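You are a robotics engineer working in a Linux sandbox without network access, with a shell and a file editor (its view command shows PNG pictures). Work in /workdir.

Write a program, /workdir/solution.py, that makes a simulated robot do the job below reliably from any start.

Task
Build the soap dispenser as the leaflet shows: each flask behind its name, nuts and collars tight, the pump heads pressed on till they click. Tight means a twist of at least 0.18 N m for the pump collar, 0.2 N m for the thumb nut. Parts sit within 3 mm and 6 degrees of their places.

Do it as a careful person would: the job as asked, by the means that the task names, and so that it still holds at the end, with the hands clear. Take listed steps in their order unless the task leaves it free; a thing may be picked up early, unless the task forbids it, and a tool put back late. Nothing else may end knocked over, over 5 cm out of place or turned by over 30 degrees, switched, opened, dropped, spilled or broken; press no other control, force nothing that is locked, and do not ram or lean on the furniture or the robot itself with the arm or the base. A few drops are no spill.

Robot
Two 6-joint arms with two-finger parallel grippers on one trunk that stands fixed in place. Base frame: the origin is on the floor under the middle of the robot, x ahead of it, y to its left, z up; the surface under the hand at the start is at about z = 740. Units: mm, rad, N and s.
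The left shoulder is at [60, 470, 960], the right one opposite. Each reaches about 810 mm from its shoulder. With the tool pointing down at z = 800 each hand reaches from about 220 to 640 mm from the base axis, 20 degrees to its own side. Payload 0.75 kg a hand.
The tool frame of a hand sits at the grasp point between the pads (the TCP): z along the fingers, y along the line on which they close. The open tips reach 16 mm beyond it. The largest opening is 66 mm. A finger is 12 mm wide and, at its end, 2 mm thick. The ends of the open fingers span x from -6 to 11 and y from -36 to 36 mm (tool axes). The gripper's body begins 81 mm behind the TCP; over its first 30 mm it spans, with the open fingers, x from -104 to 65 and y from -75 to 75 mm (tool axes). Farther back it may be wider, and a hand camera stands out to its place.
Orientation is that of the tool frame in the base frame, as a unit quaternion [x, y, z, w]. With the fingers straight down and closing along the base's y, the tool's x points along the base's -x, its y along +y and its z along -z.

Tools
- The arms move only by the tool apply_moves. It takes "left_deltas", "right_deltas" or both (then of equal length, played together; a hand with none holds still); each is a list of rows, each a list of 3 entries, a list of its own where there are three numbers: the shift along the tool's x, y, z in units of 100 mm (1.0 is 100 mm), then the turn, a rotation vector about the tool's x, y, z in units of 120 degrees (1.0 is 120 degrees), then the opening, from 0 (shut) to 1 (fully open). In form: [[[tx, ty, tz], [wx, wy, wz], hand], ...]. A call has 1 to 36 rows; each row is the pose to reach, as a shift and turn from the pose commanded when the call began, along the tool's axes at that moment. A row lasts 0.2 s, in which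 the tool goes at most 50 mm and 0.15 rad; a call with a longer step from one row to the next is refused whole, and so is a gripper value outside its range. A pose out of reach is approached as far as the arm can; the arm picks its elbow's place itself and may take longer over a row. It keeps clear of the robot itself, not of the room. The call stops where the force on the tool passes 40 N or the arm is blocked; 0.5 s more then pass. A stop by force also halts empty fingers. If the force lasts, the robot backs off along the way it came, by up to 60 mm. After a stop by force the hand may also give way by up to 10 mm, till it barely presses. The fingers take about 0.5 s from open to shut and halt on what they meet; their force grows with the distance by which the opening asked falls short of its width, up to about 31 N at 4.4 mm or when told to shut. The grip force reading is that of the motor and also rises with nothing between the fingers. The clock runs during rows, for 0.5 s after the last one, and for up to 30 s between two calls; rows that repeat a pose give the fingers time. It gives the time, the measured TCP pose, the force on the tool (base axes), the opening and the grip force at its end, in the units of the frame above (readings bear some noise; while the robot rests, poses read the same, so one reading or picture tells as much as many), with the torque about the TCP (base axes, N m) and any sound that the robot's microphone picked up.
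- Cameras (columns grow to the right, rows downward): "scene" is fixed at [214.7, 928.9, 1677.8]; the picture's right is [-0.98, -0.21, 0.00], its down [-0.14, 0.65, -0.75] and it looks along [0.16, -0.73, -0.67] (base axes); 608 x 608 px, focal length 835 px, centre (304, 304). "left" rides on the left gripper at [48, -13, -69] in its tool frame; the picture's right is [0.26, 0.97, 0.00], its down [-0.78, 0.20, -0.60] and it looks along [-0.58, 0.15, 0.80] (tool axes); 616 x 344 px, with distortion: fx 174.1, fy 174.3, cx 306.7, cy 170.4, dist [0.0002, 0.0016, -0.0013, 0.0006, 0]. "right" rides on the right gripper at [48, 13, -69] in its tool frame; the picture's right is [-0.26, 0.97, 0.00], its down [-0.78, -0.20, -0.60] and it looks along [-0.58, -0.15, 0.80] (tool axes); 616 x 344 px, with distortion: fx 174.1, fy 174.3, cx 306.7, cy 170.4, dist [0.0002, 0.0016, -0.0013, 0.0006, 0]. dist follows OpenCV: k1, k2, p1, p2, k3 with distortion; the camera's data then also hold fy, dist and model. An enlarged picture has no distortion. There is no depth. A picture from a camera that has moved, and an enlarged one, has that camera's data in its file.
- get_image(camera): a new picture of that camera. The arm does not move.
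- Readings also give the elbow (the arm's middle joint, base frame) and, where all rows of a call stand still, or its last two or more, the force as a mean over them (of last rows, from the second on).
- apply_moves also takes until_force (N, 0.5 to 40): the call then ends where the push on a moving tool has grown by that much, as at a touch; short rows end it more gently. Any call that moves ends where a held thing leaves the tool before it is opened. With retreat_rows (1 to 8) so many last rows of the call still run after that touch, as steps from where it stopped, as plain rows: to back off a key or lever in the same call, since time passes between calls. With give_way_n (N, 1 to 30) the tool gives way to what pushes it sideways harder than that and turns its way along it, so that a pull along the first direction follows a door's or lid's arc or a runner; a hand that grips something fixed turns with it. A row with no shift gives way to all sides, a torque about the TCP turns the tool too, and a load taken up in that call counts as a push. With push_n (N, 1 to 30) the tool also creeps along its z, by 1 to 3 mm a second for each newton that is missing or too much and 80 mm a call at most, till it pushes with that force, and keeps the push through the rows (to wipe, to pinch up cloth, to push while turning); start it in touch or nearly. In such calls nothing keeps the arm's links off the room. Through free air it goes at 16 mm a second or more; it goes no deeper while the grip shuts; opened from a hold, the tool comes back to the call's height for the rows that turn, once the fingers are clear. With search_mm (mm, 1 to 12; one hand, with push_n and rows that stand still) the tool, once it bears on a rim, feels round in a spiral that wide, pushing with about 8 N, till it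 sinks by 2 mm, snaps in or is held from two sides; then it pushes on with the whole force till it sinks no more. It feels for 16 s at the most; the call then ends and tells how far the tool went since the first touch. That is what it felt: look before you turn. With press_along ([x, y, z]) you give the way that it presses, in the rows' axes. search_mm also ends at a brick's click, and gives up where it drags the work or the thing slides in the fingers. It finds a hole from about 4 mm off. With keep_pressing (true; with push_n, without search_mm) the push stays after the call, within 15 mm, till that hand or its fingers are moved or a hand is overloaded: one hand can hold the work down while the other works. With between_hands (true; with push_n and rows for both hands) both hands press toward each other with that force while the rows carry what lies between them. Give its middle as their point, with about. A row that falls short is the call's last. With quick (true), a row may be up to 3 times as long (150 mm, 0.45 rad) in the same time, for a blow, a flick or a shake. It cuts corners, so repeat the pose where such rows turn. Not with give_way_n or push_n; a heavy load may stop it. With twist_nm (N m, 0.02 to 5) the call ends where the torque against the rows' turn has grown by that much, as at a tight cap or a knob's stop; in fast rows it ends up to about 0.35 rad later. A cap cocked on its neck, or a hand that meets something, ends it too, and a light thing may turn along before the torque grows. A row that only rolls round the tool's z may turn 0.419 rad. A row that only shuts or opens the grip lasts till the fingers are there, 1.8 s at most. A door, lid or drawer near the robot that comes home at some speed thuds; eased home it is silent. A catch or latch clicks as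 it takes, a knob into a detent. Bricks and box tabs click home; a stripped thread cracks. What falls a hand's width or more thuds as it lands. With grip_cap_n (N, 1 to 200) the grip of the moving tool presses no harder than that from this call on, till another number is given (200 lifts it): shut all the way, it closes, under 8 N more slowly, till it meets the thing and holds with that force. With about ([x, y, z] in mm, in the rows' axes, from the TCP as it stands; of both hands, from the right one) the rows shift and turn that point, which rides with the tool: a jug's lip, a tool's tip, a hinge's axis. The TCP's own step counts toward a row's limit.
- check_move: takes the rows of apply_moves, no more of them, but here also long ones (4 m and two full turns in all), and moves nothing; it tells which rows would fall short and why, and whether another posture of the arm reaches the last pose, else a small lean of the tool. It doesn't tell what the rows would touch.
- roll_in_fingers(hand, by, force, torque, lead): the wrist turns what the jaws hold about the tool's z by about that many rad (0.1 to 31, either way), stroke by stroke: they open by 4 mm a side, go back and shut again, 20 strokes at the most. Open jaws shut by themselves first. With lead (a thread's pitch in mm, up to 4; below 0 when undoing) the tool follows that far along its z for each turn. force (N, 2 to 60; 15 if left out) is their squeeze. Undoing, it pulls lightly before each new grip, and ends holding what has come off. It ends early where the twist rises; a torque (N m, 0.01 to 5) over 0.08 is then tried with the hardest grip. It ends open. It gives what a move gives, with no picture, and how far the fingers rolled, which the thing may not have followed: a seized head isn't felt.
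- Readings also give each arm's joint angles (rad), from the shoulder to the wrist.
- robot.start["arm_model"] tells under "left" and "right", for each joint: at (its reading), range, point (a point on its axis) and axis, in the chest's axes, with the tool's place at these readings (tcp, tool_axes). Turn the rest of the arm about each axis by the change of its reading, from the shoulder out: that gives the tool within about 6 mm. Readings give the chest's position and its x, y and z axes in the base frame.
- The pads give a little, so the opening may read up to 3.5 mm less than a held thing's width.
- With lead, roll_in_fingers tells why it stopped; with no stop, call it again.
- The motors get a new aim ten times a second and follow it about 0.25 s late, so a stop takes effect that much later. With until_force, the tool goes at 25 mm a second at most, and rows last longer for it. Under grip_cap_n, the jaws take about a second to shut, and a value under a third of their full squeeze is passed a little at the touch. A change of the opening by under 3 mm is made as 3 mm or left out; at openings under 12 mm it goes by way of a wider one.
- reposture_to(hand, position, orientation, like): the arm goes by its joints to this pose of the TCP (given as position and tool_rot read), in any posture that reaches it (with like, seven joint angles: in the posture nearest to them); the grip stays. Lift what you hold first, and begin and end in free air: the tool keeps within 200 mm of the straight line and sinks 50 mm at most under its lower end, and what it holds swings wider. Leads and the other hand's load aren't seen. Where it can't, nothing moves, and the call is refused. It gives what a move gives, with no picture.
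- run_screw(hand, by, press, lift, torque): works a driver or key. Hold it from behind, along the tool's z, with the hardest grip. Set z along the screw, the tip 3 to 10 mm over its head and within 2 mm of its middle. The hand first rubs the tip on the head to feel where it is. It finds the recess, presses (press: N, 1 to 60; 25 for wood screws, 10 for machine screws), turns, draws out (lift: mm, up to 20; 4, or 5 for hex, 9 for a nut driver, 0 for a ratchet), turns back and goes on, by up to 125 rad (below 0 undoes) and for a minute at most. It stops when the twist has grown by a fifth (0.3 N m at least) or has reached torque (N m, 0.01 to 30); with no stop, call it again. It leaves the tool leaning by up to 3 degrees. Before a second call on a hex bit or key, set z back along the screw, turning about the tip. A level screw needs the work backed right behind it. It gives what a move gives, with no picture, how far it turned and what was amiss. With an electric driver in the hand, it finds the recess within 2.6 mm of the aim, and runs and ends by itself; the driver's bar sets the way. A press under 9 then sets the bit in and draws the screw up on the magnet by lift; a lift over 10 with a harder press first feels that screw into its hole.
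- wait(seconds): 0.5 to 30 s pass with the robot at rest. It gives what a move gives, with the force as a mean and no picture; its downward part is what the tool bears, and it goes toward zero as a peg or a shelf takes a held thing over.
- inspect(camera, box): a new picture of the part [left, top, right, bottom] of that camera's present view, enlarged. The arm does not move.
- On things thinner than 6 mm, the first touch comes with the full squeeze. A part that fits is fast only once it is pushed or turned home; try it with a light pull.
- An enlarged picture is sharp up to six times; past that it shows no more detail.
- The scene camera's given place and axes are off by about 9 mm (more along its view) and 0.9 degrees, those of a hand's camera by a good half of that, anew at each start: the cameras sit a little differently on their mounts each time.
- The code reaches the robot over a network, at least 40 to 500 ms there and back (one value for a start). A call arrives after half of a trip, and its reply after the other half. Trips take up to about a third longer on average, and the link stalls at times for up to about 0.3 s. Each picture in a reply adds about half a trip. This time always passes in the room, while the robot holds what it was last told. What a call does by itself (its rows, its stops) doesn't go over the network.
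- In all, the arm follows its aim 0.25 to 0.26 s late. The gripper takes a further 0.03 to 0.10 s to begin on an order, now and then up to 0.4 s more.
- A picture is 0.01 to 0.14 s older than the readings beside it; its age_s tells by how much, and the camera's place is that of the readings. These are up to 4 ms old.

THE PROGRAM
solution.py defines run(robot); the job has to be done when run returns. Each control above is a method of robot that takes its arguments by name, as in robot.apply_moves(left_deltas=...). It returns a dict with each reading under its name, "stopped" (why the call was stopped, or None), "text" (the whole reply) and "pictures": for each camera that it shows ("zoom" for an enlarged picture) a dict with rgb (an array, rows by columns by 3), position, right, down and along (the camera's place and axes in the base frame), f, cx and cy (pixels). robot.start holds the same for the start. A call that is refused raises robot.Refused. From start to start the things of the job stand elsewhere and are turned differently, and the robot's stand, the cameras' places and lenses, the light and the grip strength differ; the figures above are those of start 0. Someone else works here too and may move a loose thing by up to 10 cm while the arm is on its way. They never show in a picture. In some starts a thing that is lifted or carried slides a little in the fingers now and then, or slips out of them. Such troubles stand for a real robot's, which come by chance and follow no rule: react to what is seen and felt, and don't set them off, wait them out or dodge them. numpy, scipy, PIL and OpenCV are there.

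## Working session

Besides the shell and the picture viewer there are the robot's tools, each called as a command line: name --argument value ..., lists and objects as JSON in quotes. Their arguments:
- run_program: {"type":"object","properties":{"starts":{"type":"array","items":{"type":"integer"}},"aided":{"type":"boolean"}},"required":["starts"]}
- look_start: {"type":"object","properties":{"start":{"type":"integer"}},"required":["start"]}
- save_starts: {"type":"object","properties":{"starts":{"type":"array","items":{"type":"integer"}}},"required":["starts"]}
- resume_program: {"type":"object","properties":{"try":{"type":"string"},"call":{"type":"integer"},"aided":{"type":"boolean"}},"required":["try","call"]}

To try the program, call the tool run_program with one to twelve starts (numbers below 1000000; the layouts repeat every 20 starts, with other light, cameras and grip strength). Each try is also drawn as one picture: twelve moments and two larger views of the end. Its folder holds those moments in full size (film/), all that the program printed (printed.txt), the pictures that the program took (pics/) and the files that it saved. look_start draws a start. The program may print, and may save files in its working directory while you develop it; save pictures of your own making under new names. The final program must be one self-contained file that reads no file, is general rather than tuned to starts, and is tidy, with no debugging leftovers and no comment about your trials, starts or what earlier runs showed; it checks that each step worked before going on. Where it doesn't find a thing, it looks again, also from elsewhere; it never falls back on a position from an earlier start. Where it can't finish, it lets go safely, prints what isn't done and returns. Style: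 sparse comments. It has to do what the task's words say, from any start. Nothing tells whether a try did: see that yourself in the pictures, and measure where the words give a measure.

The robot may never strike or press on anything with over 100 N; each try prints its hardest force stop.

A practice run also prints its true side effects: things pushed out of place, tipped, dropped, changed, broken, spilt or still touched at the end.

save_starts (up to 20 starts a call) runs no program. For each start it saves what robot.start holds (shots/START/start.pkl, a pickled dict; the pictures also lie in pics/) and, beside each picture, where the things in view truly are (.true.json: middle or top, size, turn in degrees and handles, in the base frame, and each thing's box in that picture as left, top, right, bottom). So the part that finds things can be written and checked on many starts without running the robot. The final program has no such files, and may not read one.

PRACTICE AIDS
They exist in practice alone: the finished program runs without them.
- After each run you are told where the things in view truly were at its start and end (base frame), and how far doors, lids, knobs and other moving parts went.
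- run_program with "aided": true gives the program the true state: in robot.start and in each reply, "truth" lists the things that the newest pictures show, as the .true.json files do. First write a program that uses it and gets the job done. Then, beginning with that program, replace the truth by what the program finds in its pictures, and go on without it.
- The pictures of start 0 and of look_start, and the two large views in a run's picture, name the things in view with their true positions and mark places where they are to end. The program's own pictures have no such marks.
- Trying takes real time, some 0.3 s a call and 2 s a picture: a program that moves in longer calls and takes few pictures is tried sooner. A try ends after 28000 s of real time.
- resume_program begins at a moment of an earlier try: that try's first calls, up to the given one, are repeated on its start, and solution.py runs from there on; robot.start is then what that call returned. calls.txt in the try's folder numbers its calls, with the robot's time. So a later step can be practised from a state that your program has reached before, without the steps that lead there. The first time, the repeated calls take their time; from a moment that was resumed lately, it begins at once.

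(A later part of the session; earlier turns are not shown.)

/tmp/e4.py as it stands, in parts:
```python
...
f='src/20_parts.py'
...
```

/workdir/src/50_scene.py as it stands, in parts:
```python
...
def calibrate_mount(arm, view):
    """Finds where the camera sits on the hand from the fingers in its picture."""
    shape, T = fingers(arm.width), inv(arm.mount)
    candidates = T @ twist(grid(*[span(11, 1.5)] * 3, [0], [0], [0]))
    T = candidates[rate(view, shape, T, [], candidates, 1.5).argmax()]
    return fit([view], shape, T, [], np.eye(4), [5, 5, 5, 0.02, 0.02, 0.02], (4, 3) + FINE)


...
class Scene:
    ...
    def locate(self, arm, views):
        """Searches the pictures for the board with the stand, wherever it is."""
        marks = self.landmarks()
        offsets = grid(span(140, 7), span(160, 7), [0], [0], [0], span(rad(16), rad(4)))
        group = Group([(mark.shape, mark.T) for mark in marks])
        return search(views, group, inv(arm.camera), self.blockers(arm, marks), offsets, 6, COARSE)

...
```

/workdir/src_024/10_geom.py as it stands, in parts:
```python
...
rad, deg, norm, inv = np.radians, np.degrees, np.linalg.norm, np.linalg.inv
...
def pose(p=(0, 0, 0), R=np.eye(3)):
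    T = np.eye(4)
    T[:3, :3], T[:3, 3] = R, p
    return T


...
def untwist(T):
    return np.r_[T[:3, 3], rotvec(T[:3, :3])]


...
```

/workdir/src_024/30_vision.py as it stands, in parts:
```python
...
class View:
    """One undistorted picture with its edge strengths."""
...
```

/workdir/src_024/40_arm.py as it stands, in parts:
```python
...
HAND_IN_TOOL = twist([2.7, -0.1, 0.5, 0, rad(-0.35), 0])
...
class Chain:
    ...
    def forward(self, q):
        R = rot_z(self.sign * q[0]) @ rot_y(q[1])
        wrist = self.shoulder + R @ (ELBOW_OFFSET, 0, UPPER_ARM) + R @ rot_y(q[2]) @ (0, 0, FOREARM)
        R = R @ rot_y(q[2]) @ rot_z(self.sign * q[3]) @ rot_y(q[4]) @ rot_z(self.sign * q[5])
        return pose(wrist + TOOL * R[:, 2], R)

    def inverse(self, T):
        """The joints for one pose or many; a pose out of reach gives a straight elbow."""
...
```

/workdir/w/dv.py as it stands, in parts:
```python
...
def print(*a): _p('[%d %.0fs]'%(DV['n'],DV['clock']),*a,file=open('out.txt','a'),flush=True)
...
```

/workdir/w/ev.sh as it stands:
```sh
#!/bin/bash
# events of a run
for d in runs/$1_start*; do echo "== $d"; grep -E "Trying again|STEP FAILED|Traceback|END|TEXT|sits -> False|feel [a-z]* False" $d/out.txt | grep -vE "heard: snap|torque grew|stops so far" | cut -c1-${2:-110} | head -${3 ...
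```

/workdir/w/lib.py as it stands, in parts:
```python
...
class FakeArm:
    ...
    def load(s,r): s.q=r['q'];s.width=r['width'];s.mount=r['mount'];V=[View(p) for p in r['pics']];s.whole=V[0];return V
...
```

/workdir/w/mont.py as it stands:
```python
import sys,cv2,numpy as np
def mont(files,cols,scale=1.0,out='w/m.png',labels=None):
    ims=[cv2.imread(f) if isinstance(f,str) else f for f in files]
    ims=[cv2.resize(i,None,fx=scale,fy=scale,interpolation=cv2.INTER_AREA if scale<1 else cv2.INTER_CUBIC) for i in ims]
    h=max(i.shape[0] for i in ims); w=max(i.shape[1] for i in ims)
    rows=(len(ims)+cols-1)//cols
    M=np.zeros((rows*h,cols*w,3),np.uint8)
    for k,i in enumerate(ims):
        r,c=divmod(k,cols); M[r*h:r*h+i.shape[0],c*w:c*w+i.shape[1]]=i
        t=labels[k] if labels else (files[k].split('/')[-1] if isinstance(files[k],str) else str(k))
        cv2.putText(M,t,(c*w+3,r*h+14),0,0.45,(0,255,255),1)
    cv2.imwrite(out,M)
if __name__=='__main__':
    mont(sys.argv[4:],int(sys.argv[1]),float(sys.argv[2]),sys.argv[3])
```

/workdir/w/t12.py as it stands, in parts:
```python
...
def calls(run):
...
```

run_program --starts '[85,86,87,88,89,90,91,92,93,94,95,96]'

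```text
start 85: the program ran to its end; ended at 25 s after 24 calls; force stops 0; side effects: none; picture: runs/025_start85/film.png
truly, at the start (base frame, mm): shampoo flask middle [526.0, 183.0, 809.0], turned -100.0 degrees; pump insert middle [590.0, -213.0, 821.0], turned -95.0 degrees; body wash flask middle [620.0, 226.0, 809.0], turned -94.0 degrees; pump insert middle [586.0, -268.0, 821.0], turned -95.0 degrees; lotion flask middle [549.0, 283.0, 809.0], turned -118.0 degrees; pump insert middle [581.0, -323.0, 821.0], turned -95.0 degrees; locking yoke middle [366.0, -5.0, 766.0], turned -95.0 degrees; drip tray middle [425.0, 231.0, 761.0], turned -95.0 degrees; pump collar middle [506.0, -196.0, 760.0], turned -95.0 degrees; pump head middle [425.0, -190.0, 763.0], turned -95.0 degrees; pump collar middle [501.0, -259.0, 760.0], turned -95.0 degrees; pump head middle [421.0, -253.0, 763.0], turned -95.0 degrees; pump collar middle [496.0, -322.0, 760.0], turned -95.0 degrees; pump head middle [416.0, -316.0, 763.0], turned -95.0 degrees; thumb nut middle [369.0, -194.0, 758.0], turned 92.0 degrees; thumb nut middle [356.0, -271.0, 758.0], turned -99.0 degrees
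truly, at the end (base frame, mm): shampoo flask middle [526.0, 183.0, 809.0], turned -100.0 degrees; pump insert middle [590.0, -213.0, 821.0], turned -95.0 degrees; body wash flask middle [620.0, 226.0, 809.0], turned -94.0 degrees; pump insert middle [586.0, -268.0, 821.0], turned -95.0 degrees; lotion flask middle [549.0, 283.0, 809.0], turned -118.0 degrees; pump insert middle [581.0, -323.0, 821.0], turned -95.0 degrees; locking yoke middle [366.0, -5.0, 766.0], turned -95.0 degrees; drip tray middle [425.0, 231.0, 761.0], turned -95.0 degrees; pump collar middle [506.0, -196.0, 760.0], turned -95.0 degrees; pump head middle [425.0, -190.0, 763.0], turned -95.0 degrees; pump collar middle [501.0, -259.0, 760.0], turned -95.0 degrees; pump head middle [421.0, -253.0, 763.0], turned -95.0 degrees; pump collar middle [496.0, -322.0, 760.0], turned -95.0 degrees; pump head middle [416.0, -316.0, 763.0], turned -95.0 degrees; thumb nut middle [369.0, -194.0, 758.0], turned 92.0 degrees; thumb nut middle [356.0, -271.0, 758.0], turned -99.0 degrees

start 86: the program ran to its end; ended at 1885 s after 1260 calls; force stops 0; side effects: none; picture: runs/025_start86/film.png
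truly, at the start (base frame, mm): shampoo flask middle [463.0, 190.0, 809.0], turned -66.0 degrees; pump insert middle [513.0, -197.0, 821.0], turned -96.0 degrees; body wash flask middle [557.0, 241.0, 809.0], turned -95.0 degrees; pump insert middle [507.0, -251.0, 821.0], turned -96.0 degrees; lotion flask middle [472.0, 291.0, 809.0], turned -89.0 degrees; pump insert middle [501.0, -306.0, 821.0], turned -96.0 degrees; locking yoke middle [296.0, 19.0, 766.0], turned -96.0 degrees; drip tray middle [380.0, 228.0, 761.0], turned -94.0 degrees; pump collar middle [430.0, -177.0, 760.0], turned -96.0 degrees; pump head middle [367.0, -172.0, 763.0], turned -75.0 degrees; pump collar middle [423.0, -240.0, 760.0], turned -96.0 degrees; pump head middle [342.0, -231.0, 763.0], turned -96.0 degrees; pump collar middle [415.0, -303.0, 760.0], turned -96.0 degrees; pump head middle [335.0, -294.0, 763.0], turned -96.0 degrees; thumb nut middle [267.0, -194.0, 758.0], turned -93.0 degrees; thumb nut middle [265.0, -249.0, 758.0], turned -96.0 degrees
truly, at the end (base frame, mm): shampoo flask middle [510.0, 56.0, 821.0], turned 173.0 degrees; pump insert middle [503.0, -3.0, 843.0], turned 5.0 degrees; body wash flask middle [503.0, -3.0, 821.0], turned 173.0 degrees; pump insert middle [496.0, -62.0, 843.0], turned 8.0 degrees; lotion flask middle [496.0, -62.0, 821.0], turned 84.0 degrees; pump insert middle [510.0, 55.0, 843.0], turned -150.0 degrees; locking yoke middle [502.0, -4.0, 857.0], turned -96.0 degrees; drip tray middle [444.0, 4.0, 773.0], turned -96.0 degrees; pump collar middle [496.0, -62.0, 875.0], turned -36.0 degrees; pump head middle [486.0, -61.0, 909.0], turned -95.0 degrees; pump collar middle [503.0, -3.0, 875.0], turned -5.0 degrees; pump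 head middle [493.0, -1.0, 909.0], turned -96.0 degrees; pump collar middle [510.0, 56.0, 875.0], turned 15.0 degrees; pump head middle [499.0, 56.0, 909.0], turned -96.0 degrees; thumb nut middle [515.0, 106.0, 866.0], turned 58.0 degrees; thumb nut middle [490.0, -112.0, 866.0], turned 120.0 degrees

start 87: the program ran to its end; ended at 2494 s after 1585 calls; force stops 0; side effects: none; picture: runs/025_start87/film.png
truly, at the start (base frame, mm): shampoo flask middle [484.0, 226.0, 809.0], turned 19.0 degrees; pump insert middle [607.0, -146.0, 821.0], turned -88.0 degrees; body wash flask middle [591.0, 294.0, 809.0], turned -87.0 degrees; pump insert middle [609.0, -201.0, 821.0], turned -88.0 degrees; lotion flask middle [500.0, 331.0, 809.0], turned -81.0 degrees; pump insert middle [610.0, -256.0, 821.0], turned -88.0 degrees; locking yoke middle [362.0, 38.0, 766.0], turned -88.0 degrees; drip tray middle [340.0, 270.0, 761.0], turned -112.0 degrees; pump collar middle [522.0, -138.0, 760.0], turned -88.0 degrees; pump head middle [427.0, -144.0, 763.0], turned -161.0 degrees; pump collar middle [524.0, -201.0, 760.0], turned -88.0 degrees; pump head middle [443.0, -203.0, 763.0], turned -88.0 degrees; pump collar middle [512.0, -273.0, 760.0], turned 142.0 degrees; pump head middle [445.0, -266.0, 763.0], turned -88.0 degrees; thumb nut middle [353.0, -172.0, 758.0], turned -81.0 degrees; thumb nut middle [370.0, -232.0, 758.0], turned -88.0 degrees
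truly, at the end (base frame, mm): shampoo flask middle [568.0, 103.0, 821.0], turned -90.0 degrees; body wash flask middle [570.0, 42.0, 821.0], turned -180.0 degrees; pump insert middle [570.0, 43.0, 843.0], turned -20.0 degrees; lotion flask middle [571.0, -17.0, 821.0], turned 0.0 degrees; pump insert middle [571.0, -17.0, 843.0], turned -2.0 degrees; locking yoke middle [570.0, 42.0, 857.0], turned -89.0 degrees; drip tray middle [510.0, 43.0, 773.0], turned 91.0 degrees; pump head middle [560.0, 42.0, 909.0], turned -89.0 degrees; pump collar middle [570.0, 42.0, 875.0], turned -77.0 degrees; pump head middle [560.0, -17.0, 909.0], turned -88.0 degrees; pump collar middle [571.0, -17.0, 875.0], turned 81.0 degrees; pump head middle [557.0, 103.0, 909.0], turned -88.0 degrees; thumb nut middle [567.0, 153.0, 866.0], turned -27.0 degrees; thumb nut middle [572.0, -67.0, 866.0], turned 50.0 degrees

start 88: the program ran to its end; ended at 2058 s after 1330 calls; force stops 0; side effects: none; picture: runs/025_start88/film.png
truly, at the start (base frame, mm): shampoo flask middle [469.0, 301.0, 809.0], turned -95.0 degrees; pump insert middle [564.0, -89.0, 821.0], turned -90.0 degrees; body wash flask middle [559.0, 351.0, 809.0], turned -89.0 degrees; pump insert middle [564.0, -144.0, 821.0], turned -90.0 degrees; lotion flask middle [469.0, 391.0, 809.0], turned -83.0 degrees; pump insert middle [564.0, -199.0, 821.0], turned -90.0 degrees; locking yoke middle [324.0, 101.0, 766.0], turned -90.0 degrees; drip tray middle [315.0, 334.0, 761.0], turned 71.0 degrees; pump collar middle [482.0, -92.0, 760.0], turned -104.0 degrees; pump head middle [398.0, -79.0, 763.0], turned -90.0 degrees; pump collar middle [494.0, -154.0, 760.0], turned 158.0 degrees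; pump head middle [388.0, -151.0, 763.0], turned 156.0 degrees; pump collar middle [479.0, -205.0, 760.0], turned -90.0 degrees; pump head middle [398.0, -205.0, 763.0], turned -90.0 degrees; thumb nut middle [324.0, -99.0, 758.0], turned -90.0 degrees; thumb nut middle [324.0, -169.0, 758.0], turned -90.0 degrees
truly, at the end (base frame, mm): shampoo flask middle [532.0, 160.0, 821.0], turned 88.0 degrees; body wash flask middle [532.0, 100.0, 821.0], turned -91.0 degrees; pump insert middle [532.0, 41.0, 843.0], turned -121.0 degrees; lotion flask middle [531.0, 40.0, 821.0], turned 90.0 degrees; pump insert middle [532.0, 101.0, 843.0], turned -148.0 degrees; locking yoke middle [531.0, 100.0, 857.0], turned 90.0 degrees; drip tray middle [473.0, 102.0, 773.0], turned -91.0 degrees; pump collar middle [532.0, 100.0, 875.0], turned 175.0 degrees; pump head middle [521.0, 101.0, 909.0], turned -90.0 degrees; pump collar middle [532.0, 160.0, 875.0], turned 147.0 degrees; pump head middle [521.0, 161.0, 909.0], turned -90.0 degrees; pump collar middle [531.0, 40.0, 875.0], turned 11.0 degrees; pump head middle [521.0, 41.0, 909.0], turned -90.0 degrees; thumb nut middle [532.0, 211.0, 866.0], turned -58.0 degrees; thumb nut middle [531.0, -9.0, 866.0], turned 114.0 degrees

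start 89: the program ran to its end; ended at 1888 s after 1480 calls; force stops 0; side effects: none; picture: runs/025_start89/film.png
truly, at the start (base frame, mm): shampoo flask middle [522.0, 260.0, 809.0], turned -98.0 degrees; pump insert middle [595.0, -135.0, 821.0], turned -93.0 degrees; body wash flask middle [615.0, 305.0, 809.0], turned -92.0 degrees; pump insert middle [591.0, -190.0, 821.0], turned -93.0 degrees; lotion flask middle [527.0, 350.0, 809.0], turned -86.0 degrees; pump insert middle [588.0, -244.0, 821.0], turned -93.0 degrees; locking yoke middle [366.0, 69.0, 766.0], turned -93.0 degrees; drip tray middle [373.0, 291.0, 761.0], turned 64.0 degrees; pump collar middle [510.0, -120.0, 760.0], turned -93.0 degrees; pump head middle [430.0, -115.0, 763.0], turned -93.0 degrees; pump collar middle [507.0, -183.0, 760.0], turned -93.0 degrees; pump head middle [425.0, -172.0, 763.0], turned 63.0 degrees; pump collar middle [518.0, -243.0, 760.0], turned 80.0 degrees; pump head middle [422.0, -241.0, 763.0], turned -93.0 degrees; thumb nut middle [349.0, -113.0, 758.0], turned -62.0 degrees; thumb nut middle [350.0, -201.0, 758.0], turned -93.0 degrees
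truly, at the end (base frame, mm): shampoo flask middle [576.0, 117.0, 821.0], turned -5.0 degrees; pump insert middle [576.0, 117.0, 843.0], turned -81.0 degrees; body wash flask middle [572.0, 56.0, 821.0], turned -95.0 degrees; pump insert middle [572.0, 57.0, 843.0], turned -18.0 degrees; lotion flask middle [569.0, -3.0, 821.0], turned -3.0 degrees; pump insert middle [569.0, -3.0, 843.0], turned -8.0 degrees; locking yoke middle [573.0, 56.0, 857.0], turned -94.0 degrees; drip tray middle [513.0, 61.0, 773.0], turned -93.0 degrees; pump collar middle [576.0, 117.0, 875.0], turned -135.0 degrees; pump head middle [562.0, 57.0, 909.0], turned -93.0 degrees; pump collar middle [572.0, 56.0, 875.0], turned -134.0 degrees; pump head middle [558.0, -2.0, 909.0], turned -92.0 degrees; pump collar middle [569.0, -3.0, 875.0], turned 174.0 degrees; pump head middle [566.0, 118.0, 909.0], turned -93.0 degrees; thumb nut middle [579.0, 166.0, 866.0], turned -54.0 degrees; thumb nut middle [565.0, -53.0, 866.0], turned 57.0 degrees

start 90: the program ran to its end; ended at 2409 s after 1338 calls; force stops 0; side effects: none; picture: runs/025_start90/film.png
truly, at the start (base frame, mm): shampoo flask middle [471.0, 259.0, 809.0], turned -95.0 degrees; pump insert middle [563.0, -132.0, 821.0], turned -90.0 degrees; body wash flask middle [561.0, 308.0, 809.0], turned -89.0 degrees; pump insert middle [563.0, -187.0, 821.0], turned -90.0 degrees; lotion flask middle [472.0, 349.0, 809.0], turned -83.0 degrees; pump insert middle [563.0, -242.0, 821.0], turned -90.0 degrees; locking yoke middle [325.0, 60.0, 766.0], turned -90.0 degrees; drip tray middle [366.0, 299.0, 761.0], turned -90.0 degrees; pump collar middle [478.0, -121.0, 760.0], turned -90.0 degrees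; pump head middle [398.0, -121.0, 763.0], turned -90.0 degrees; pump collar middle [495.0, -194.0, 760.0], turned 50.0 degrees; pump head middle [397.0, -184.0, 763.0], turned -90.0 degrees; pump collar middle [487.0, -257.0, 760.0], turned -73.0 degrees; pump head middle [397.0, -247.0, 763.0], turned -90.0 degrees; thumb nut middle [323.0, -140.0, 758.0], turned -90.0 degrees; thumb nut middle [335.0, -205.0, 758.0], turned -119.0 degrees
truly, at the end (base frame, mm): shampoo flask middle [533.0, 118.0, 821.0], turned -2.0 degrees; pump insert middle [533.0, 58.0, 843.0], turned -28.0 degrees; body wash flask middle [533.0, 58.0, 821.0], turned -91.0 degrees; pump insert middle [532.0, -1.0, 843.0], turned -41.0 degrees; lotion flask middle [532.0, -1.0, 821.0], turned 0.0 degrees; locking yoke middle [532.0, 57.0, 857.0], turned 90.0 degrees; drip tray middle [474.0, 59.0, 773.0], turned -90.0 degrees; pump collar middle [533.0, 58.0, 875.0], turned -40.0 degrees; pump head middle [522.0, 58.0, 909.0], turned -90.0 degrees; pump collar middle [533.0, 118.0, 875.0], turned 21.0 degrees; pump head middle [521.0, -1.0, 909.0], turned -89.0 degrees; pump collar middle [532.0, -1.0, 875.0], turned 18.0 degrees; pump head middle [523.0, 118.0, 909.0], turned -90.0 degrees; thumb nut middle [534.0, 168.0, 866.0], turned -55.0 degrees; thumb nut middle [531.0, -52.0, 866.0], turned 59.0 degrees

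start 91: the program ran to its end; ended at 2319 s after 1484 calls; force stops 0; side effects: none; picture: runs/025_start91/film.png
truly, at the start (base frame, mm): shampoo flask middle [505.0, 208.0, 809.0], turned -99.0 degrees; pump insert middle [571.0, -188.0, 821.0], turned -94.0 degrees; body wash flask middle [599.0, 252.0, 809.0], turned -93.0 degrees; pump insert middle [567.0, -243.0, 821.0], turned -94.0 degrees; lotion flask middle [512.0, 298.0, 809.0], turned -87.0 degrees; pump insert middle [563.0, -297.0, 821.0], turned -94.0 degrees; locking yoke middle [346.0, 19.0, 766.0], turned -94.0 degrees; drip tray middle [403.0, 256.0, 761.0], turned -94.0 degrees; pump collar middle [496.0, -185.0, 760.0], turned 16.0 degrees; pump head middle [406.0, -168.0, 763.0], turned 40.0 degrees; pump collar middle [483.0, -234.0, 760.0], turned -94.0 degrees; pump head middle [402.0, -228.0, 763.0], turned -94.0 degrees; pump collar middle [478.0, -297.0, 760.0], turned -94.0 degrees; pump head middle [391.0, -305.0, 763.0], turned -44.0 degrees; thumb nut middle [312.0, -163.0, 758.0], turned 74.0 degrees; thumb nut middle [310.0, -263.0, 758.0], turned 145.0 degrees
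truly, at the end (base frame, mm): shampoo flask middle [558.0, 63.0, 821.0], turned -5.0 degrees; pump insert middle [553.0, 3.0, 843.0], turned -34.0 degrees; body wash flask middle [554.0, 4.0, 821.0], turned -95.0 degrees; pump insert middle [548.0, -56.0, 843.0], turned -17.0 degrees; lotion flask middle [548.0, -56.0, 821.0], turned -6.0 degrees; pump insert middle [558.0, 63.0, 843.0], turned -145.0 degrees; locking yoke middle [554.0, 4.0, 857.0], turned -95.0 degrees; drip tray middle [494.0, 9.0, 773.0], turned -95.0 degrees; pump collar middle [548.0, -56.0, 875.0], turned 57.0 degrees; pump head middle [543.0, 4.0, 909.0], turned -93.0 degrees; pump collar middle [558.0, 63.0, 875.0], turned -125.0 degrees; pump head middle [537.0, -55.0, 909.0], turned -93.0 degrees; pump collar middle [554.0, 4.0, 875.0], turned 14.0 degrees; pump head middle [547.0, 64.0, 909.0], turned -94.0 degrees; thumb nut middle [562.0, 113.0, 866.0], turned 96.0 degrees; thumb nut middle [544.0, -106.0, 866.0], turned -74.0 degrees

start 92: the program ran to its end; ended at 1797 s after 1241 calls; force stops 0; side effects: none; picture: runs/025_start92/film.png
truly, at the start (base frame, mm): shampoo flask middle [450.0, 159.0, 809.0], turned -99.0 degrees; pump insert middle [517.0, -236.0, 821.0], turned -94.0 degrees; body wash flask middle [544.0, 203.0, 809.0], turned -93.0 degrees; pump insert middle [513.0, -291.0, 821.0], turned -94.0 degrees; lotion flask middle [474.0, 262.0, 809.0], turned 102.0 degrees; pump insert middle [509.0, -346.0, 821.0], turned -94.0 degrees; locking yoke middle [291.0, -30.0, 766.0], turned -94.0 degrees; drip tray middle [348.0, 207.0, 761.0], turned -94.0 degrees; pump collar middle [433.0, -220.0, 760.0], turned -94.0 degrees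; pump head middle [352.0, -215.0, 763.0], turned -94.0 degrees; pump collar middle [428.0, -283.0, 760.0], turned -94.0 degrees; pump head middle [348.0, -277.0, 763.0], turned -94.0 degrees; pump collar middle [424.0, -346.0, 760.0], turned -94.0 degrees; pump head middle [343.0, -340.0, 763.0], turned -94.0 degrees; thumb nut middle [277.0, -229.0, 758.0], turned -94.0 degrees; thumb nut middle [272.0, -299.0, 758.0], turned -94.0 degrees
truly, at the end (base frame, mm): shampoo flask middle [502.0, 15.0, 821.0], turned -6.0 degrees; pump insert middle [499.0, -44.0, 843.0], turned -61.0 degrees; body wash flask middle [498.0, -44.0, 821.0], turned -95.0 degrees; pump insert middle [494.0, -104.0, 843.0], turned -105.0 degrees; lotion flask middle [493.0, -104.0, 821.0], turned -6.0 degrees; pump insert middle [503.0, 15.0, 843.0], turned 29.0 degrees; locking yoke middle [499.0, -45.0, 857.0], turned -94.0 degrees; drip tray middle [439.0, -39.0, 773.0], turned -94.0 degrees; pump collar middle [493.0, -104.0, 875.0], turned -36.0 degrees; pump head middle [488.0, -43.0, 909.0], turned -92.0 degrees; pump collar middle [498.0, -44.0, 875.0], turned -14.0 degrees; pump head middle [492.0, 16.0, 909.0], turned -95.0 degrees; pump collar middle [502.0, 15.0, 875.0], turned 14.0 degrees; pump head middle [483.0, -103.0, 909.0], turned -94.0 degrees; thumb nut middle [506.0, 65.0, 866.0], turned 137.0 degrees; thumb nut middle [490.0, -154.0, 866.0], turned 66.0 degrees

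start 93: the program ran to its end; ended at 1748 s after 1411 calls; force stops 0; side effects: none; picture: runs/025_start93/film.png
truly, at the start (base frame, mm): shampoo flask middle [487.0, 230.0, 809.0], turned -149.0 degrees; pump insert middle [554.0, -188.0, 821.0], turned -97.0 degrees; body wash flask middle [599.0, 250.0, 809.0], turned -96.0 degrees; pump insert middle [548.0, -243.0, 821.0], turned -97.0 degrees; lotion flask middle [514.0, 300.0, 809.0], turned -90.0 degrees; pump insert middle [542.0, -297.0, 821.0], turned -97.0 degrees; locking yoke middle [337.0, 28.0, 766.0], turned -97.0 degrees; drip tray middle [373.0, 275.0, 761.0], turned 82.0 degrees; pump collar middle [471.0, -169.0, 760.0], turned -97.0 degrees; pump head middle [391.0, -159.0, 763.0], turned -97.0 degrees; pump collar middle [464.0, -231.0, 760.0], turned -97.0 degrees; pump head middle [403.0, -230.0, 763.0], turned -114.0 degrees; pump collar middle [441.0, -294.0, 760.0], turned -106.0 degrees; pump head middle [376.0, -285.0, 763.0], turned -97.0 degrees; thumb nut middle [315.0, -171.0, 758.0], turned -97.0 degrees; thumb nut middle [322.0, -250.0, 758.0], turned 89.0 degrees
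truly, at the end (base frame, mm): shampoo flask middle [551.0, 64.0, 821.0], turned 83.0 degrees; pump insert middle [544.0, 6.0, 843.0], turned -11.0 degrees; body wash flask middle [544.0, 5.0, 821.0], turned 173.0 degrees; pump insert middle [537.0, -55.0, 843.0], turned -104.0 degrees; lotion flask middle [537.0, -55.0, 821.0], turned 173.0 degrees; pump insert middle [551.0, 64.0, 843.0], turned -151.0 degrees; locking yoke middle [544.0, 6.0, 857.0], turned -96.0 degrees; drip tray middle [486.0, 12.0, 773.0], turned 84.0 degrees; pump collar middle [544.0, 5.0, 875.0], turned 2.0 degrees; pump head middle [534.0, 7.0, 909.0], turned -97.0 degrees; pump collar middle [551.0, 64.0, 875.0], turned 170.0 degrees; pump head middle [527.0, -54.0, 909.0], turned -98.0 degrees; pump collar middle [537.0, -55.0, 875.0], turned -37.0 degrees; pump head middle [540.0, 66.0, 909.0], turned -97.0 degrees; thumb nut middle [556.0, 114.0, 866.0], turned -35.0 degrees; thumb nut middle [531.0, -104.0, 866.0], turned -115.0 degrees

start 94: the program ran to its end; ended at 1644 s after 1311 calls; force stops 0; side effects: none; picture: runs/025_start94/film.png
truly, at the start (base frame, mm): shampoo flask middle [435.0, 222.0, 809.0], turned -88.0 degrees; pump insert middle [574.0, -154.0, 821.0], turned -83.0 degrees; body wash flask middle [505.0, 271.0, 809.0], turned -39.0 degrees; pump insert middle [580.0, -209.0, 821.0], turned -83.0 degrees; lotion flask middle [425.0, 312.0, 809.0], turned -76.0 degrees; pump insert middle [586.0, -264.0, 821.0], turned -83.0 degrees; locking yoke middle [314.0, 7.0, 766.0], turned -83.0 degrees; drip tray middle [326.0, 250.0, 761.0], turned -83.0 degrees; pump collar middle [488.0, -154.0, 760.0], turned -83.0 degrees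; pump head middle [408.0, -163.0, 763.0], turned -83.0 degrees; pump collar middle [495.0, -217.0, 760.0], turned -83.0 degrees; pump head middle [433.0, -208.0, 763.0], turned 78.0 degrees; pump collar middle [502.0, -279.0, 760.0], turned -83.0 degrees; pump head middle [422.0, -289.0, 763.0], turned -83.0 degrees; thumb nut middle [336.0, -192.0, 758.0], turned -83.0 degrees; thumb nut middle [344.0, -261.0, 758.0], turned -83.0 degrees
truly, at the end (base frame, mm): shampoo flask middle [513.0, 90.0, 821.0], turned 95.0 degrees; pump insert middle [526.0, -30.0, 843.0], turned -85.0 degrees; body wash flask middle [519.0, 30.0, 821.0], turned -174.0 degrees; pump insert middle [519.0, 30.0, 843.0], turned -118.0 degrees; lotion flask middle [525.0, -29.0, 821.0], turned 95.0 degrees; pump insert middle [512.0, 89.0, 843.0], turned -129.0 degrees; locking yoke middle [519.0, 29.0, 857.0], turned -83.0 degrees; drip tray middle [460.0, 24.0, 773.0], turned -84.0 degrees; pump collar middle [525.0, -29.0, 875.0], turned -34.0 degrees; pump head middle [515.0, -31.0, 909.0], turned -83.0 degrees; pump head middle [508.0, 29.0, 909.0], turned -83.0 degrees; pump collar middle [519.0, 30.0, 875.0], turned -12.0 degrees; pump head middle [502.0, 88.0, 909.0], turned -84.0 degrees; thumb nut middle [507.0, 139.0, 866.0], turned -119.0 degrees; thumb nut middle [531.0, -79.0, 866.0], turned 79.0 degrees

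start 95: the program ran to its end; ended at 1673 s after 1334 calls; force stops 0; side effects: none; picture: runs/025_start95/film.png
truly, at the start (base frame, mm): shampoo flask middle [486.0, 207.0, 809.0], turned -91.0 degrees; pump insert middle [531.0, -170.0, 821.0], turned -96.0 degrees; body wash flask middle [573.0, 268.0, 809.0], turned -95.0 degrees; pump insert middle [525.0, -225.0, 821.0], turned -96.0 degrees; lotion flask middle [488.0, 317.0, 809.0], turned -89.0 degrees; pump insert middle [519.0, -280.0, 821.0], turned -96.0 degrees; locking yoke middle [313.0, 45.0, 766.0], turned -96.0 degrees; drip tray middle [329.0, 273.0, 761.0], turned 76.0 degrees; pump collar middle [453.0, -167.0, 760.0], turned -98.0 degrees; pump head middle [367.0, -142.0, 763.0], turned -96.0 degrees; pump collar middle [440.0, -214.0, 760.0], turned -96.0 degrees; pump head middle [360.0, -205.0, 763.0], turned -96.0 degrees; pump collar middle [423.0, -290.0, 760.0], turned -177.0 degrees; pump head middle [353.0, -268.0, 763.0], turned -96.0 degrees; thumb nut middle [291.0, -154.0, 758.0], turned -96.0 degrees; thumb nut middle [283.0, -224.0, 758.0], turned -96.0 degrees
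truly, at the end (base frame, mm): shampoo flask middle [526.0, 82.0, 821.0], turned 173.0 degrees; pump insert middle [519.0, 22.0, 843.0], turned 0.0 degrees; body wash flask middle [519.0, 21.0, 821.0], turned -97.0 degrees; pump insert middle [513.0, -38.0, 843.0], turned -110.0 degrees; lotion flask middle [512.0, -38.0, 821.0], turned -7.0 degrees; pump insert middle [526.0, 81.0, 843.0], turned -145.0 degrees; locking yoke middle [518.0, 21.0, 857.0], turned -96.0 degrees; drip tray middle [459.0, 30.0, 773.0], turned -96.0 degrees; pump collar middle [526.0, 82.0, 875.0], turned 133.0 degrees; pump head middle [508.0, 23.0, 909.0], turned -97.0 degrees; pump collar middle [512.0, -38.0, 875.0], turned -1.0 degrees; pump head middle [502.0, -36.0, 909.0], turned -96.0 degrees; pump collar middle [519.0, 21.0, 875.0], turned -68.0 degrees; pump head middle [515.0, 82.0, 909.0], turned -98.0 degrees; thumb nut middle [531.0, 131.0, 866.0], turned -50.0 degrees; thumb nut middle [506.0, -87.0, 866.0], turned 108.0 degrees

start 96: the program ran to its end; ended at 594 s after 500 calls; force stops 0; side effects: none; picture: runs/025_start96/film.png
truly, at the start (base frame, mm): shampoo flask middle [444.0, 199.0, 809.0], turned 55.0 degrees; pump insert middle [528.0, -177.0, 821.0], turned -89.0 degrees; body wash flask middle [514.0, 263.0, 809.0], turned -88.0 degrees; pump insert middle [529.0, -232.0, 821.0], turned -89.0 degrees; lotion flask middle [423.0, 301.0, 809.0], turned -82.0 degrees; pump insert middle [530.0, -287.0, 821.0], turned -89.0 degrees; locking yoke middle [284.0, 8.0, 766.0], turned -89.0 degrees; drip tray middle [319.0, 249.0, 761.0], turned -89.0 degrees; pump collar middle [442.0, -169.0, 760.0], turned -89.0 degrees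; pump head middle [362.0, -170.0, 763.0], turned -89.0 degrees; pump collar middle [441.0, -248.0, 760.0], turned -177.0 degrees; pump head middle [363.0, -233.0, 763.0], turned -89.0 degrees; pump collar middle [445.0, -295.0, 760.0], turned -89.0 degrees; pump head middle [364.0, -296.0, 763.0], turned -89.0 degrees; thumb nut middle [288.0, -192.0, 758.0], turned -89.0 degrees; thumb nut middle [289.0, -262.0, 758.0], turned -89.0 degrees
truly, at the end (base frame, mm): shampoo flask middle [488.0, 72.0, 821.0], turned -89.0 degrees; pump insert middle [528.0, -177.0, 821.0], turned -89.0 degrees; body wash flask middle [489.0, 11.0, 821.0], turned -89.0 degrees; pump insert middle [529.0, -232.0, 821.0], turned -89.0 degrees; lotion flask middle [490.0, -48.0, 821.0], turned 91.0 degrees; pump insert middle [530.0, -287.0, 821.0], turned -89.0 degrees; locking yoke middle [323.0, 2.0, 763.0], turned -86.0 degrees; drip tray middle [430.0, 11.0, 773.0], turned 92.0 degrees; pump collar middle [442.0, -169.0, 760.0], turned -89.0 degrees; pump head middle [362.0, -170.0, 763.0], turned -89.0 degrees; pump collar middle [441.0, -248.0, 760.0], turned -177.0 degrees; pump head middle [363.0, -233.0, 763.0], turned -89.0 degrees; pump collar middle [445.0, -295.0, 760.0], turned -89.0 degrees; pump head middle [364.0, -296.0, 763.0], turned -89.0 degrees; thumb nut middle [288.0, -192.0, 758.0], turned -89.0 degrees; thumb nut middle [289.0, -262.0, 758.0], turned -89.0 degrees
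```

```bash
cd /workdir; w/ev.sh 025 130 8; cat runs/025_start85/out.txt | cut -c1-200; ls runs/025_start85/pics
```

```text
== runs/025_start85
[21 18s] STEP FAILED find_stand the right camera did not find the stand
[24 25s] END real 24 moves 13 pics 8
== runs/025_start86
[1260 1885s] END real 3861 moves 3497 pics 268
== runs/025_start87
[1585 2494s] END real 4951 moves 4440 pics 385
== runs/025_start88
[1330 2058s] END real 4004 moves 3626 pics 283
== runs/025_start89
[846 1039s] sits -> False collar 4.7 -9.0 0.0 -0.2 -0.3 0.8
[1045 1307s] sits -> False collar 4.6 -6.9 -0.6 -0.1 -0.2 0.4
[1480 1888s] END real 3966 moves 3587 pics 256
== runs/025_start90
[1338 2409s] END real 4632 moves 4163 pics 370
== runs/025_start91
[815 1299s]   feel collar False |2.1 -1.2 23.2 f3|2.6 -1.6 16.9 f2|3.0 -1.6 14.4 f2|2.5 -1.3 11.0 f6|2.8 -0.8 11.0 f6|2.5 -1.0 11.
[1484 2319s] END real 4534 moves 4066 pics 357
== runs/025_start92
[1241 1796s] END real 3595 moves 3246 pics 250
== runs/025_start93
[1411 1748s] END real 3686 moves 3341 pics 238
== runs/025_start94
[1311 1644s] END real 3404 moves 3063 pics 232
== runs/025_start95
[1212 1546s] Trying again: the head is not where it was
[1334 1673s] END real 3440 moves 3098 pics 236
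== runs/025_start96
[266 270s]    TEXT stopped in row 5 (left hand): the held thing left the tool; the commanded pose is now the measured one
[266 270s] Trying again: the left arm was stopped: stopped in row 5 (left hand): the held thing left the tool; the commanded pose 
[333 366s] Trying again: no yoke was found
[351 394s] Trying again: no hand can take the yoke
[381 429s] Trying again: no hand can take the yoke
[411 469s] Trying again: no hand can take the yoke
[439 508s] Trying again: no hand can take the yoke
[469 545s] Trying again: no hand can take the yoke
[21 18s] STEP FAILED find_stand the right camera did not find the stand
[21 18s] back_off 
[24 25s] END real 24 moves 13 pics 8
000_left.json
000_left.png
000_right.json
000_right.png
000_scene.json
000_scene.png
001_zoom.json
001_zoom.png
002_zoom.json
002_zoom.png
006_zoom.json
006_zoom.png
007_zoom.json
007_zoom.png
009_zoom.json
009_zoom.png
010_zoom.json
010_zoom.png
012_zoom.json
012_zoom.png
013_zoom.json
013_zoom.png
016_zoom.json
016_zoom.png
017_zoom.json
017_zoom.png
019_zoom.json
019_zoom.png
020_zoom.json
020_zoom.png
022_zoom.json
022_zoom.png
023_zoom.json
023_zoom.png
```

```bash
cd /workdir; cat runs/025_start85/pics/006_zoom.json | head -c 600; echo; python3 w/mont.py 2 1.2 /tmp/m.png runs/025_start85/pics/00[69]_zoom.png runs/025_start85/pics/012_zoom.png runs/025_start85/pics/007_zoom.png; head -n 22 runs/025_start85/calls.log | grep -E "^#|right_(pos|tool|grip)"; head -n 12 runs/025_start85/calls.txt
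```

```text
{"position": [288.0, -34.3, 1073.9], "right": [-0.1896, 0.9788, 0.0768], "down": [0.5654, 0.0449, 0.8236], "along": [0.8028, 0.1996, -0.5619], "f": 175.8, "cx": 307.6, "cy": 170.9, "age_s": 0.035}
#3 apply_moves {'left_deltas': 15}
right_position: [381.6, -330.0, 1055.2]
right_tool_rot: [-0.002, 1.0, -0.005, -0.009]
right_grip_width: 65.9
#4 apply_moves {'right_deltas': 11}
1 0.7 s inspect
2 0.9 s inspect
3 4.8 s apply_moves
4 7.7 s apply_moves
5 7.9 s inspect
6 8.1 s inspect
7 9.7 s apply_moves
8 9.8 s inspect
9 10.1 s inspect
10 11.8 s apply_moves
11 11.9 s inspect
12 12.2 s inspect
```

View /tmp/m.png

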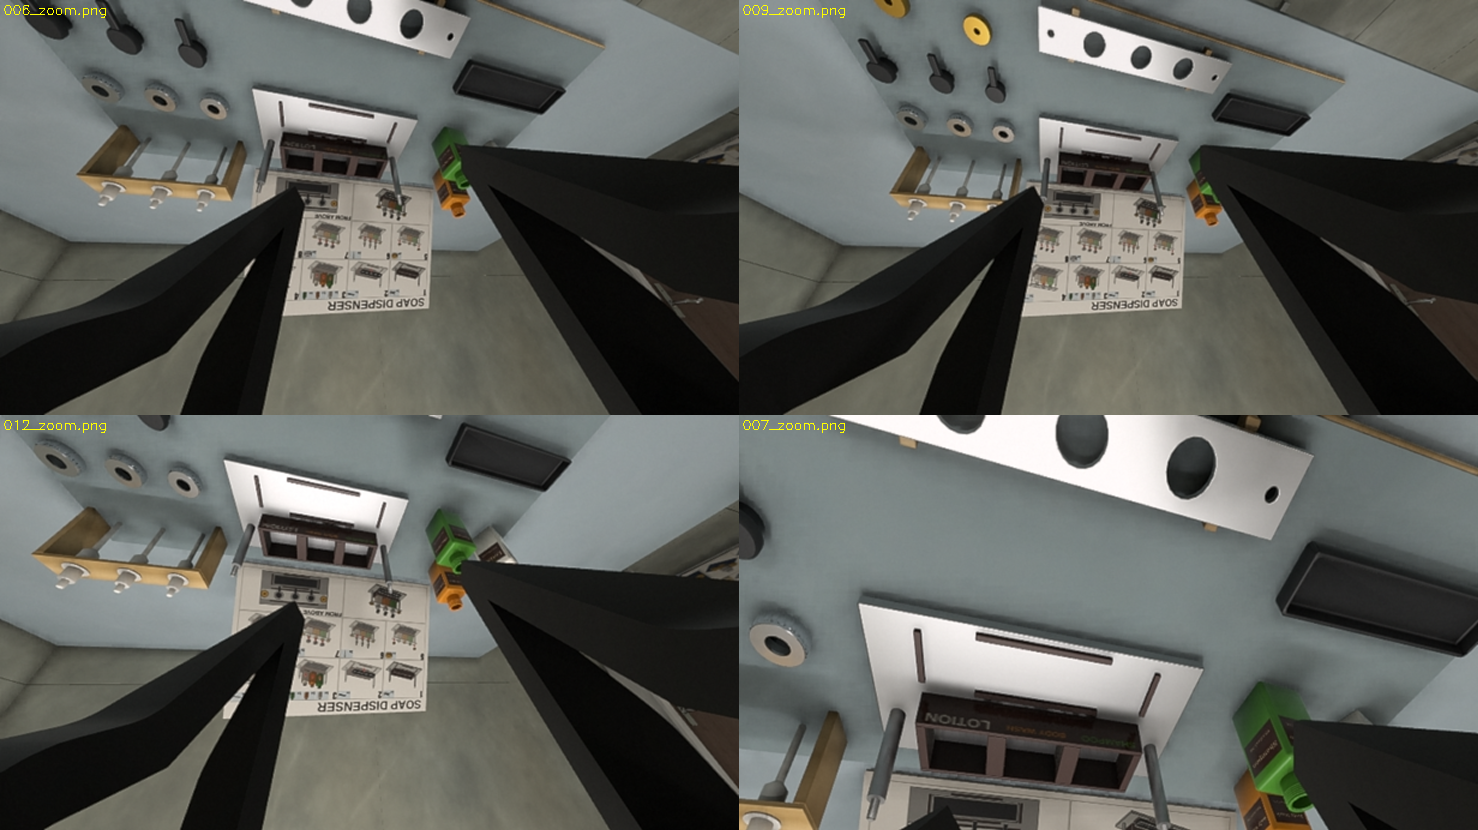

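```bash
cd /workdir; cat > w/cal.py <<'E'
exec(open('/workdir/w/lib.py').read())
import re
def pic(f):
    d=json.load(open(f[:-3]+'json'));d['rgb']=cv2.imread(f)[:,:,::-1];return d
def readings(run):
    R={}
    for c in open(run+'/calls.log').read().split('\n#'):
        n=int(c.split()[0].strip('#'))
        R[n]={k:json.loads(v) for k,v in re.findall(r'(\w+_(?:position|tool_rot|grip_width)): (.*)',c)};R[n]['side']='left' if 'left_d' in c.split('\n')[0] else 'right'
    return R
def armat(run,side,n,R,first):
    a=FakeArm(side);r=R[max(k for k in R if k<n)]
    a.q=a.chain.inverse(pose(r[side+'_position'],Rotation.from_quat(r[side+'_tool_rot']).as_matrix()));a.width=r[side+'_grip_width']
    a.mount=inv(a.chain.forward(a.q)@HAND_IN_TOOL)@first.read;return a
E
cat > /tmp/c1.py <<'E'
exec(open('/workdir/w/cal.py').read())
for run in sorted(glob.glob('/workdir/runs/02[345]_*')):
    P=sorted(glob.glob(run+'/pics/*_zoom.png'))
    if not os.path.exists(run+'/pics/006_zoom.png'): print(run,'no pics',P[:3]);continue
    R=readings(run);V=[View(pic(run+'/pics/%03d_zoom.png'%k)) for k in (6,7)]
    a=armat(run,'right',5,R,V[0]);m=calibrate_mount(a,V[0]);d=untwist(m.T@a.mount)*[1,1,1,57,57,57];a.mount=inv(m.T);s=Scene().locate(a,V)
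    print(run[-11:],'%.2f'%m.share,d.round(1),'%.2f/%d'%(s.share,s.count))
E
python3 /tmp/c1.py
```

```text
023_start64 0.98 [-3.2  4.5  4.3  0.4 -0.2  0.1] 0.83/1328
023_start65 0.98 [ 2.1 -2.4  3.   0.3 -0.1 -0.1] 0.82/1422
023_start66 0.97 [-3.2  3.6 -1.9  0.   0.3 -0.3] 0.89/1531
023_start67 0.98 [-1.6 -8.4  8.6  0.8 -0.4 -0.2] 0.84/1366
023_start68 0.95 [-3.3  1.6 -1.1  0.   0.3 -0.1] 0.91/1380
023_start69 0.96 [-4.2  0.8  7.5  0.1  0.4 -0.6] 0.78/1359
023_start70 0.94 [ -0.2   2.7 -12.3   0.2   0.5   0.2] 0.90/1506
023_start71 0.96 [-1.6  1.2  1.8  0.   0.6 -0.4] 0.80/1401
023_start72 0.95 [ 2.3  2.7 -6.5  0.4 -0.3  0.5] 0.86/1520
023_start73 0.98 [ 2.9  3.6  5.1  0.5 -0.   0.7] 0.88/1614
023_start74 0.98 [-5.2  5.6 -4.   0.2  0.4  0. ] 0.90/1236
023_start75 0.99 [-6.1  1.8 -2.2  0.  -0.4  0.5] 0.94/1566
024_start56 0.98 [ 4.4  0.8 -1.4  0.1  0.2 -0.3] 0.92/1646
024_start67 0.98 [-1.7 -8.6  8.6  0.9 -0.4 -0.3] 0.84/1367
024_start68 0.96 [-3.6  1.9 -1.2 -0.1  0.3 -0.2] 0.91/1369
024_start76 0.99 [ 3.   0.7 -2.5  0.6 -0.4  0.2] 0.94/1704
024_start77 0.98 [ 0.9  3.8 -5.1  0.4 -0.4  0. ] 0.88/1571
024_start78 0.96 [-0.8  5.2  0.7  0.5 -0.1 -0.3] 0.89/1538
024_start79 0.97 [ 6.2  1.4 -0.7 -0.4 -0.3  0.1] 0.81/1341
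024_start80 0.99 [-3.7  1.6 -4.6  0.3 -0.2 -1.1] 0.91/1659
024_start81 0.99 [-5.  -0.4  1.6 -0.  -0.2 -0.1] 0.85/1416
024_start82 0.98 [ 1.1  4.8 -1.6  0.7  0.  -0.5] 0.87/1542
024_start83 0.98 [-5.8  1.4 -2.9 -0.  -0.3 -0.2] 0.88/1321
024_start84 0.96 [ 0.6 -0.1 -5.3  0.  -0.1 -0.3] 0.93/1395
025_start85 0.98 [  3.6   5.  -13.   -0.2  -0.    0.1] 0.83/1455
025_start86 0.98 [-1.2  4.   2.3 -0.  -0.5  0.1] 0.93/1597
025_start87 0.98 [ 3.5  7.2 -7.9  0.7  0.   0.3] 0.83/1413
025_start88 0.98 [-5.2 -2.3 10.6  0.3  0.3 -0.3] 0.94/1374
025_start89 0.98 [ -1.9  -3.9 -10.1   0.2   0.1  -0.4] 0.88/1431
025_start90 0.95 [-1.1  0.7 -9.5  0.2 -0.  -0.2] 0.93/1517
025_start91 0.97 [-2.3  7.4 -3.8 -0.3  0.2 -0.5] 0.82/1475
025_start92 0.94 [ 5.2  0.  -1.4  0.4 -0.3  0.5] 0.85/1448
025_start93 0.98 [-2.1  5.2  4.9  0.5 -0.3 -0.2] 0.88/1627
025_start94 0.98 [ -2.9   9.3 -10.9  -0.1  -0.4   0.1] 0.78/1107
025_start95 0.98 [-0.4  6.4 -3.4 -0.1 -0.   0.2] 0.93/1602
025_start96 0.96 [-3.2  3.7 -9.3  0.9  0.4  0.1] 0.87/1604
```

```bash
cd /workdir; cat > /tmp/c2.py <<'E'
exec(open('/workdir/w/cal.py').read())
for run in ['/workdir/runs/025_start85','/workdir/runs/025_start86','/workdir/runs/025_start94','/workdir/runs/023_start70']:
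    R=readings(run)
    for k in (0,2): print(k,json.load(open(run+'/pics/%03d_%s.json'%(k,'zoom' if k else 'right')))['position'])
    for n,k in((5,6),(8,9),(11,12))[:3 if '85' in run else 1]:
        V=[View(pic(run+'/pics/%03d_zoom.png'%j)) for j in (k,k+1)]
        a=armat(run,'right',n,R,V[0]);m0=a.mount.copy();print(m0[:3,3])
        for d in ((0,0,0),(0,0,.7),(.7,0,0),(0,0,2),(0,0,-2),(2,0,0),(-2,0,0)):
            a.mount=pose(d)@m0;m=calibrate_mount(a,V[0]);print('%.2f'%m.share,untwist(m.T@m0)[:3].round(0),end=' ')
        print()
E
python3 /tmp/c2.py
```

```text
0 [335.3, -317.2, 1127.1]
2 [335.4, -317.3, 1127.1]
[ 43.79  12.3  -71.99]
0.98 [  4.   5. -13.] 0.98 [  4.   5. -13.] 0.98 [  4.   5. -13.] 0.98 [  4.   5. -13.] 0.63 [-2.  4. -6.] 0.63 [-2.  4. -6.] 0.98 [  4.   5. -13.] 
[ 44.74  12.06 -71.88]
0.99 [  3.   4. -13.] 0.99 [  3.   4. -13.] 0.99 [  3.   4. -13.] 0.99 [  3.   4. -13.] 0.65 [-2.  3. -6.] 0.99 [  3.   4. -13.] 0.65 [-2.  3. -6.] 
[ 43.09  13.03 -72.42]
0.62 [ 4.  5. -7.] 0.98 [  5.   6. -13.] 0.59 [ 9.  3. -4.] 0.98 [  5.   6. -13.] 0.62 [ 4.  5. -7.] 0.60 [ 9.  3. -4.] 0.98 [  5.   6. -13.] 
0 [315.9, -294.7, 1125.7]
2 [316.0, -294.9, 1125.6]
[ 43.89  12.42 -72.07]
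0.98 [-1.  4.  2.] 0.98 [-1.  4.  2.] 0.98 [-1.  4.  2.] 0.98 [-1.  4.  2.] 0.98 [-1.  4.  2.] 0.98 [-1.  4.  2.] 0.98 [-1.  4.  2.] 
0 [341.1, -273.4, 1137.6]
2 [340.9, -273.6, 1137.7]
[ 44.12  12.34 -72.4 ]
0.98 [ -3.   9. -11.] 0.98 [ -3.   9. -11.] 0.69 [-8.  8. -6.] 0.98 [ -3.   9. -11.] 0.63 [-2.  9. -2.] 0.69 [-8.  8. -6.] 0.69 [-8.  8. -6.] 
0 [255.1, -172.3, 1145.3]
2 [255.3, -172.4, 1145.3]
[ 44.18  12.41 -71.86]
0.94 [ -0.   3. -12.] 0.94 [ -0.   3. -12.] 0.94 [ -0.   3. -12.] 0.94 [ -0.   3. -12.] 0.94 [ -0.   3. -12.] 0.95 [ -0.   3. -12.] 0.94 [ -0.   3. -12.] 
```

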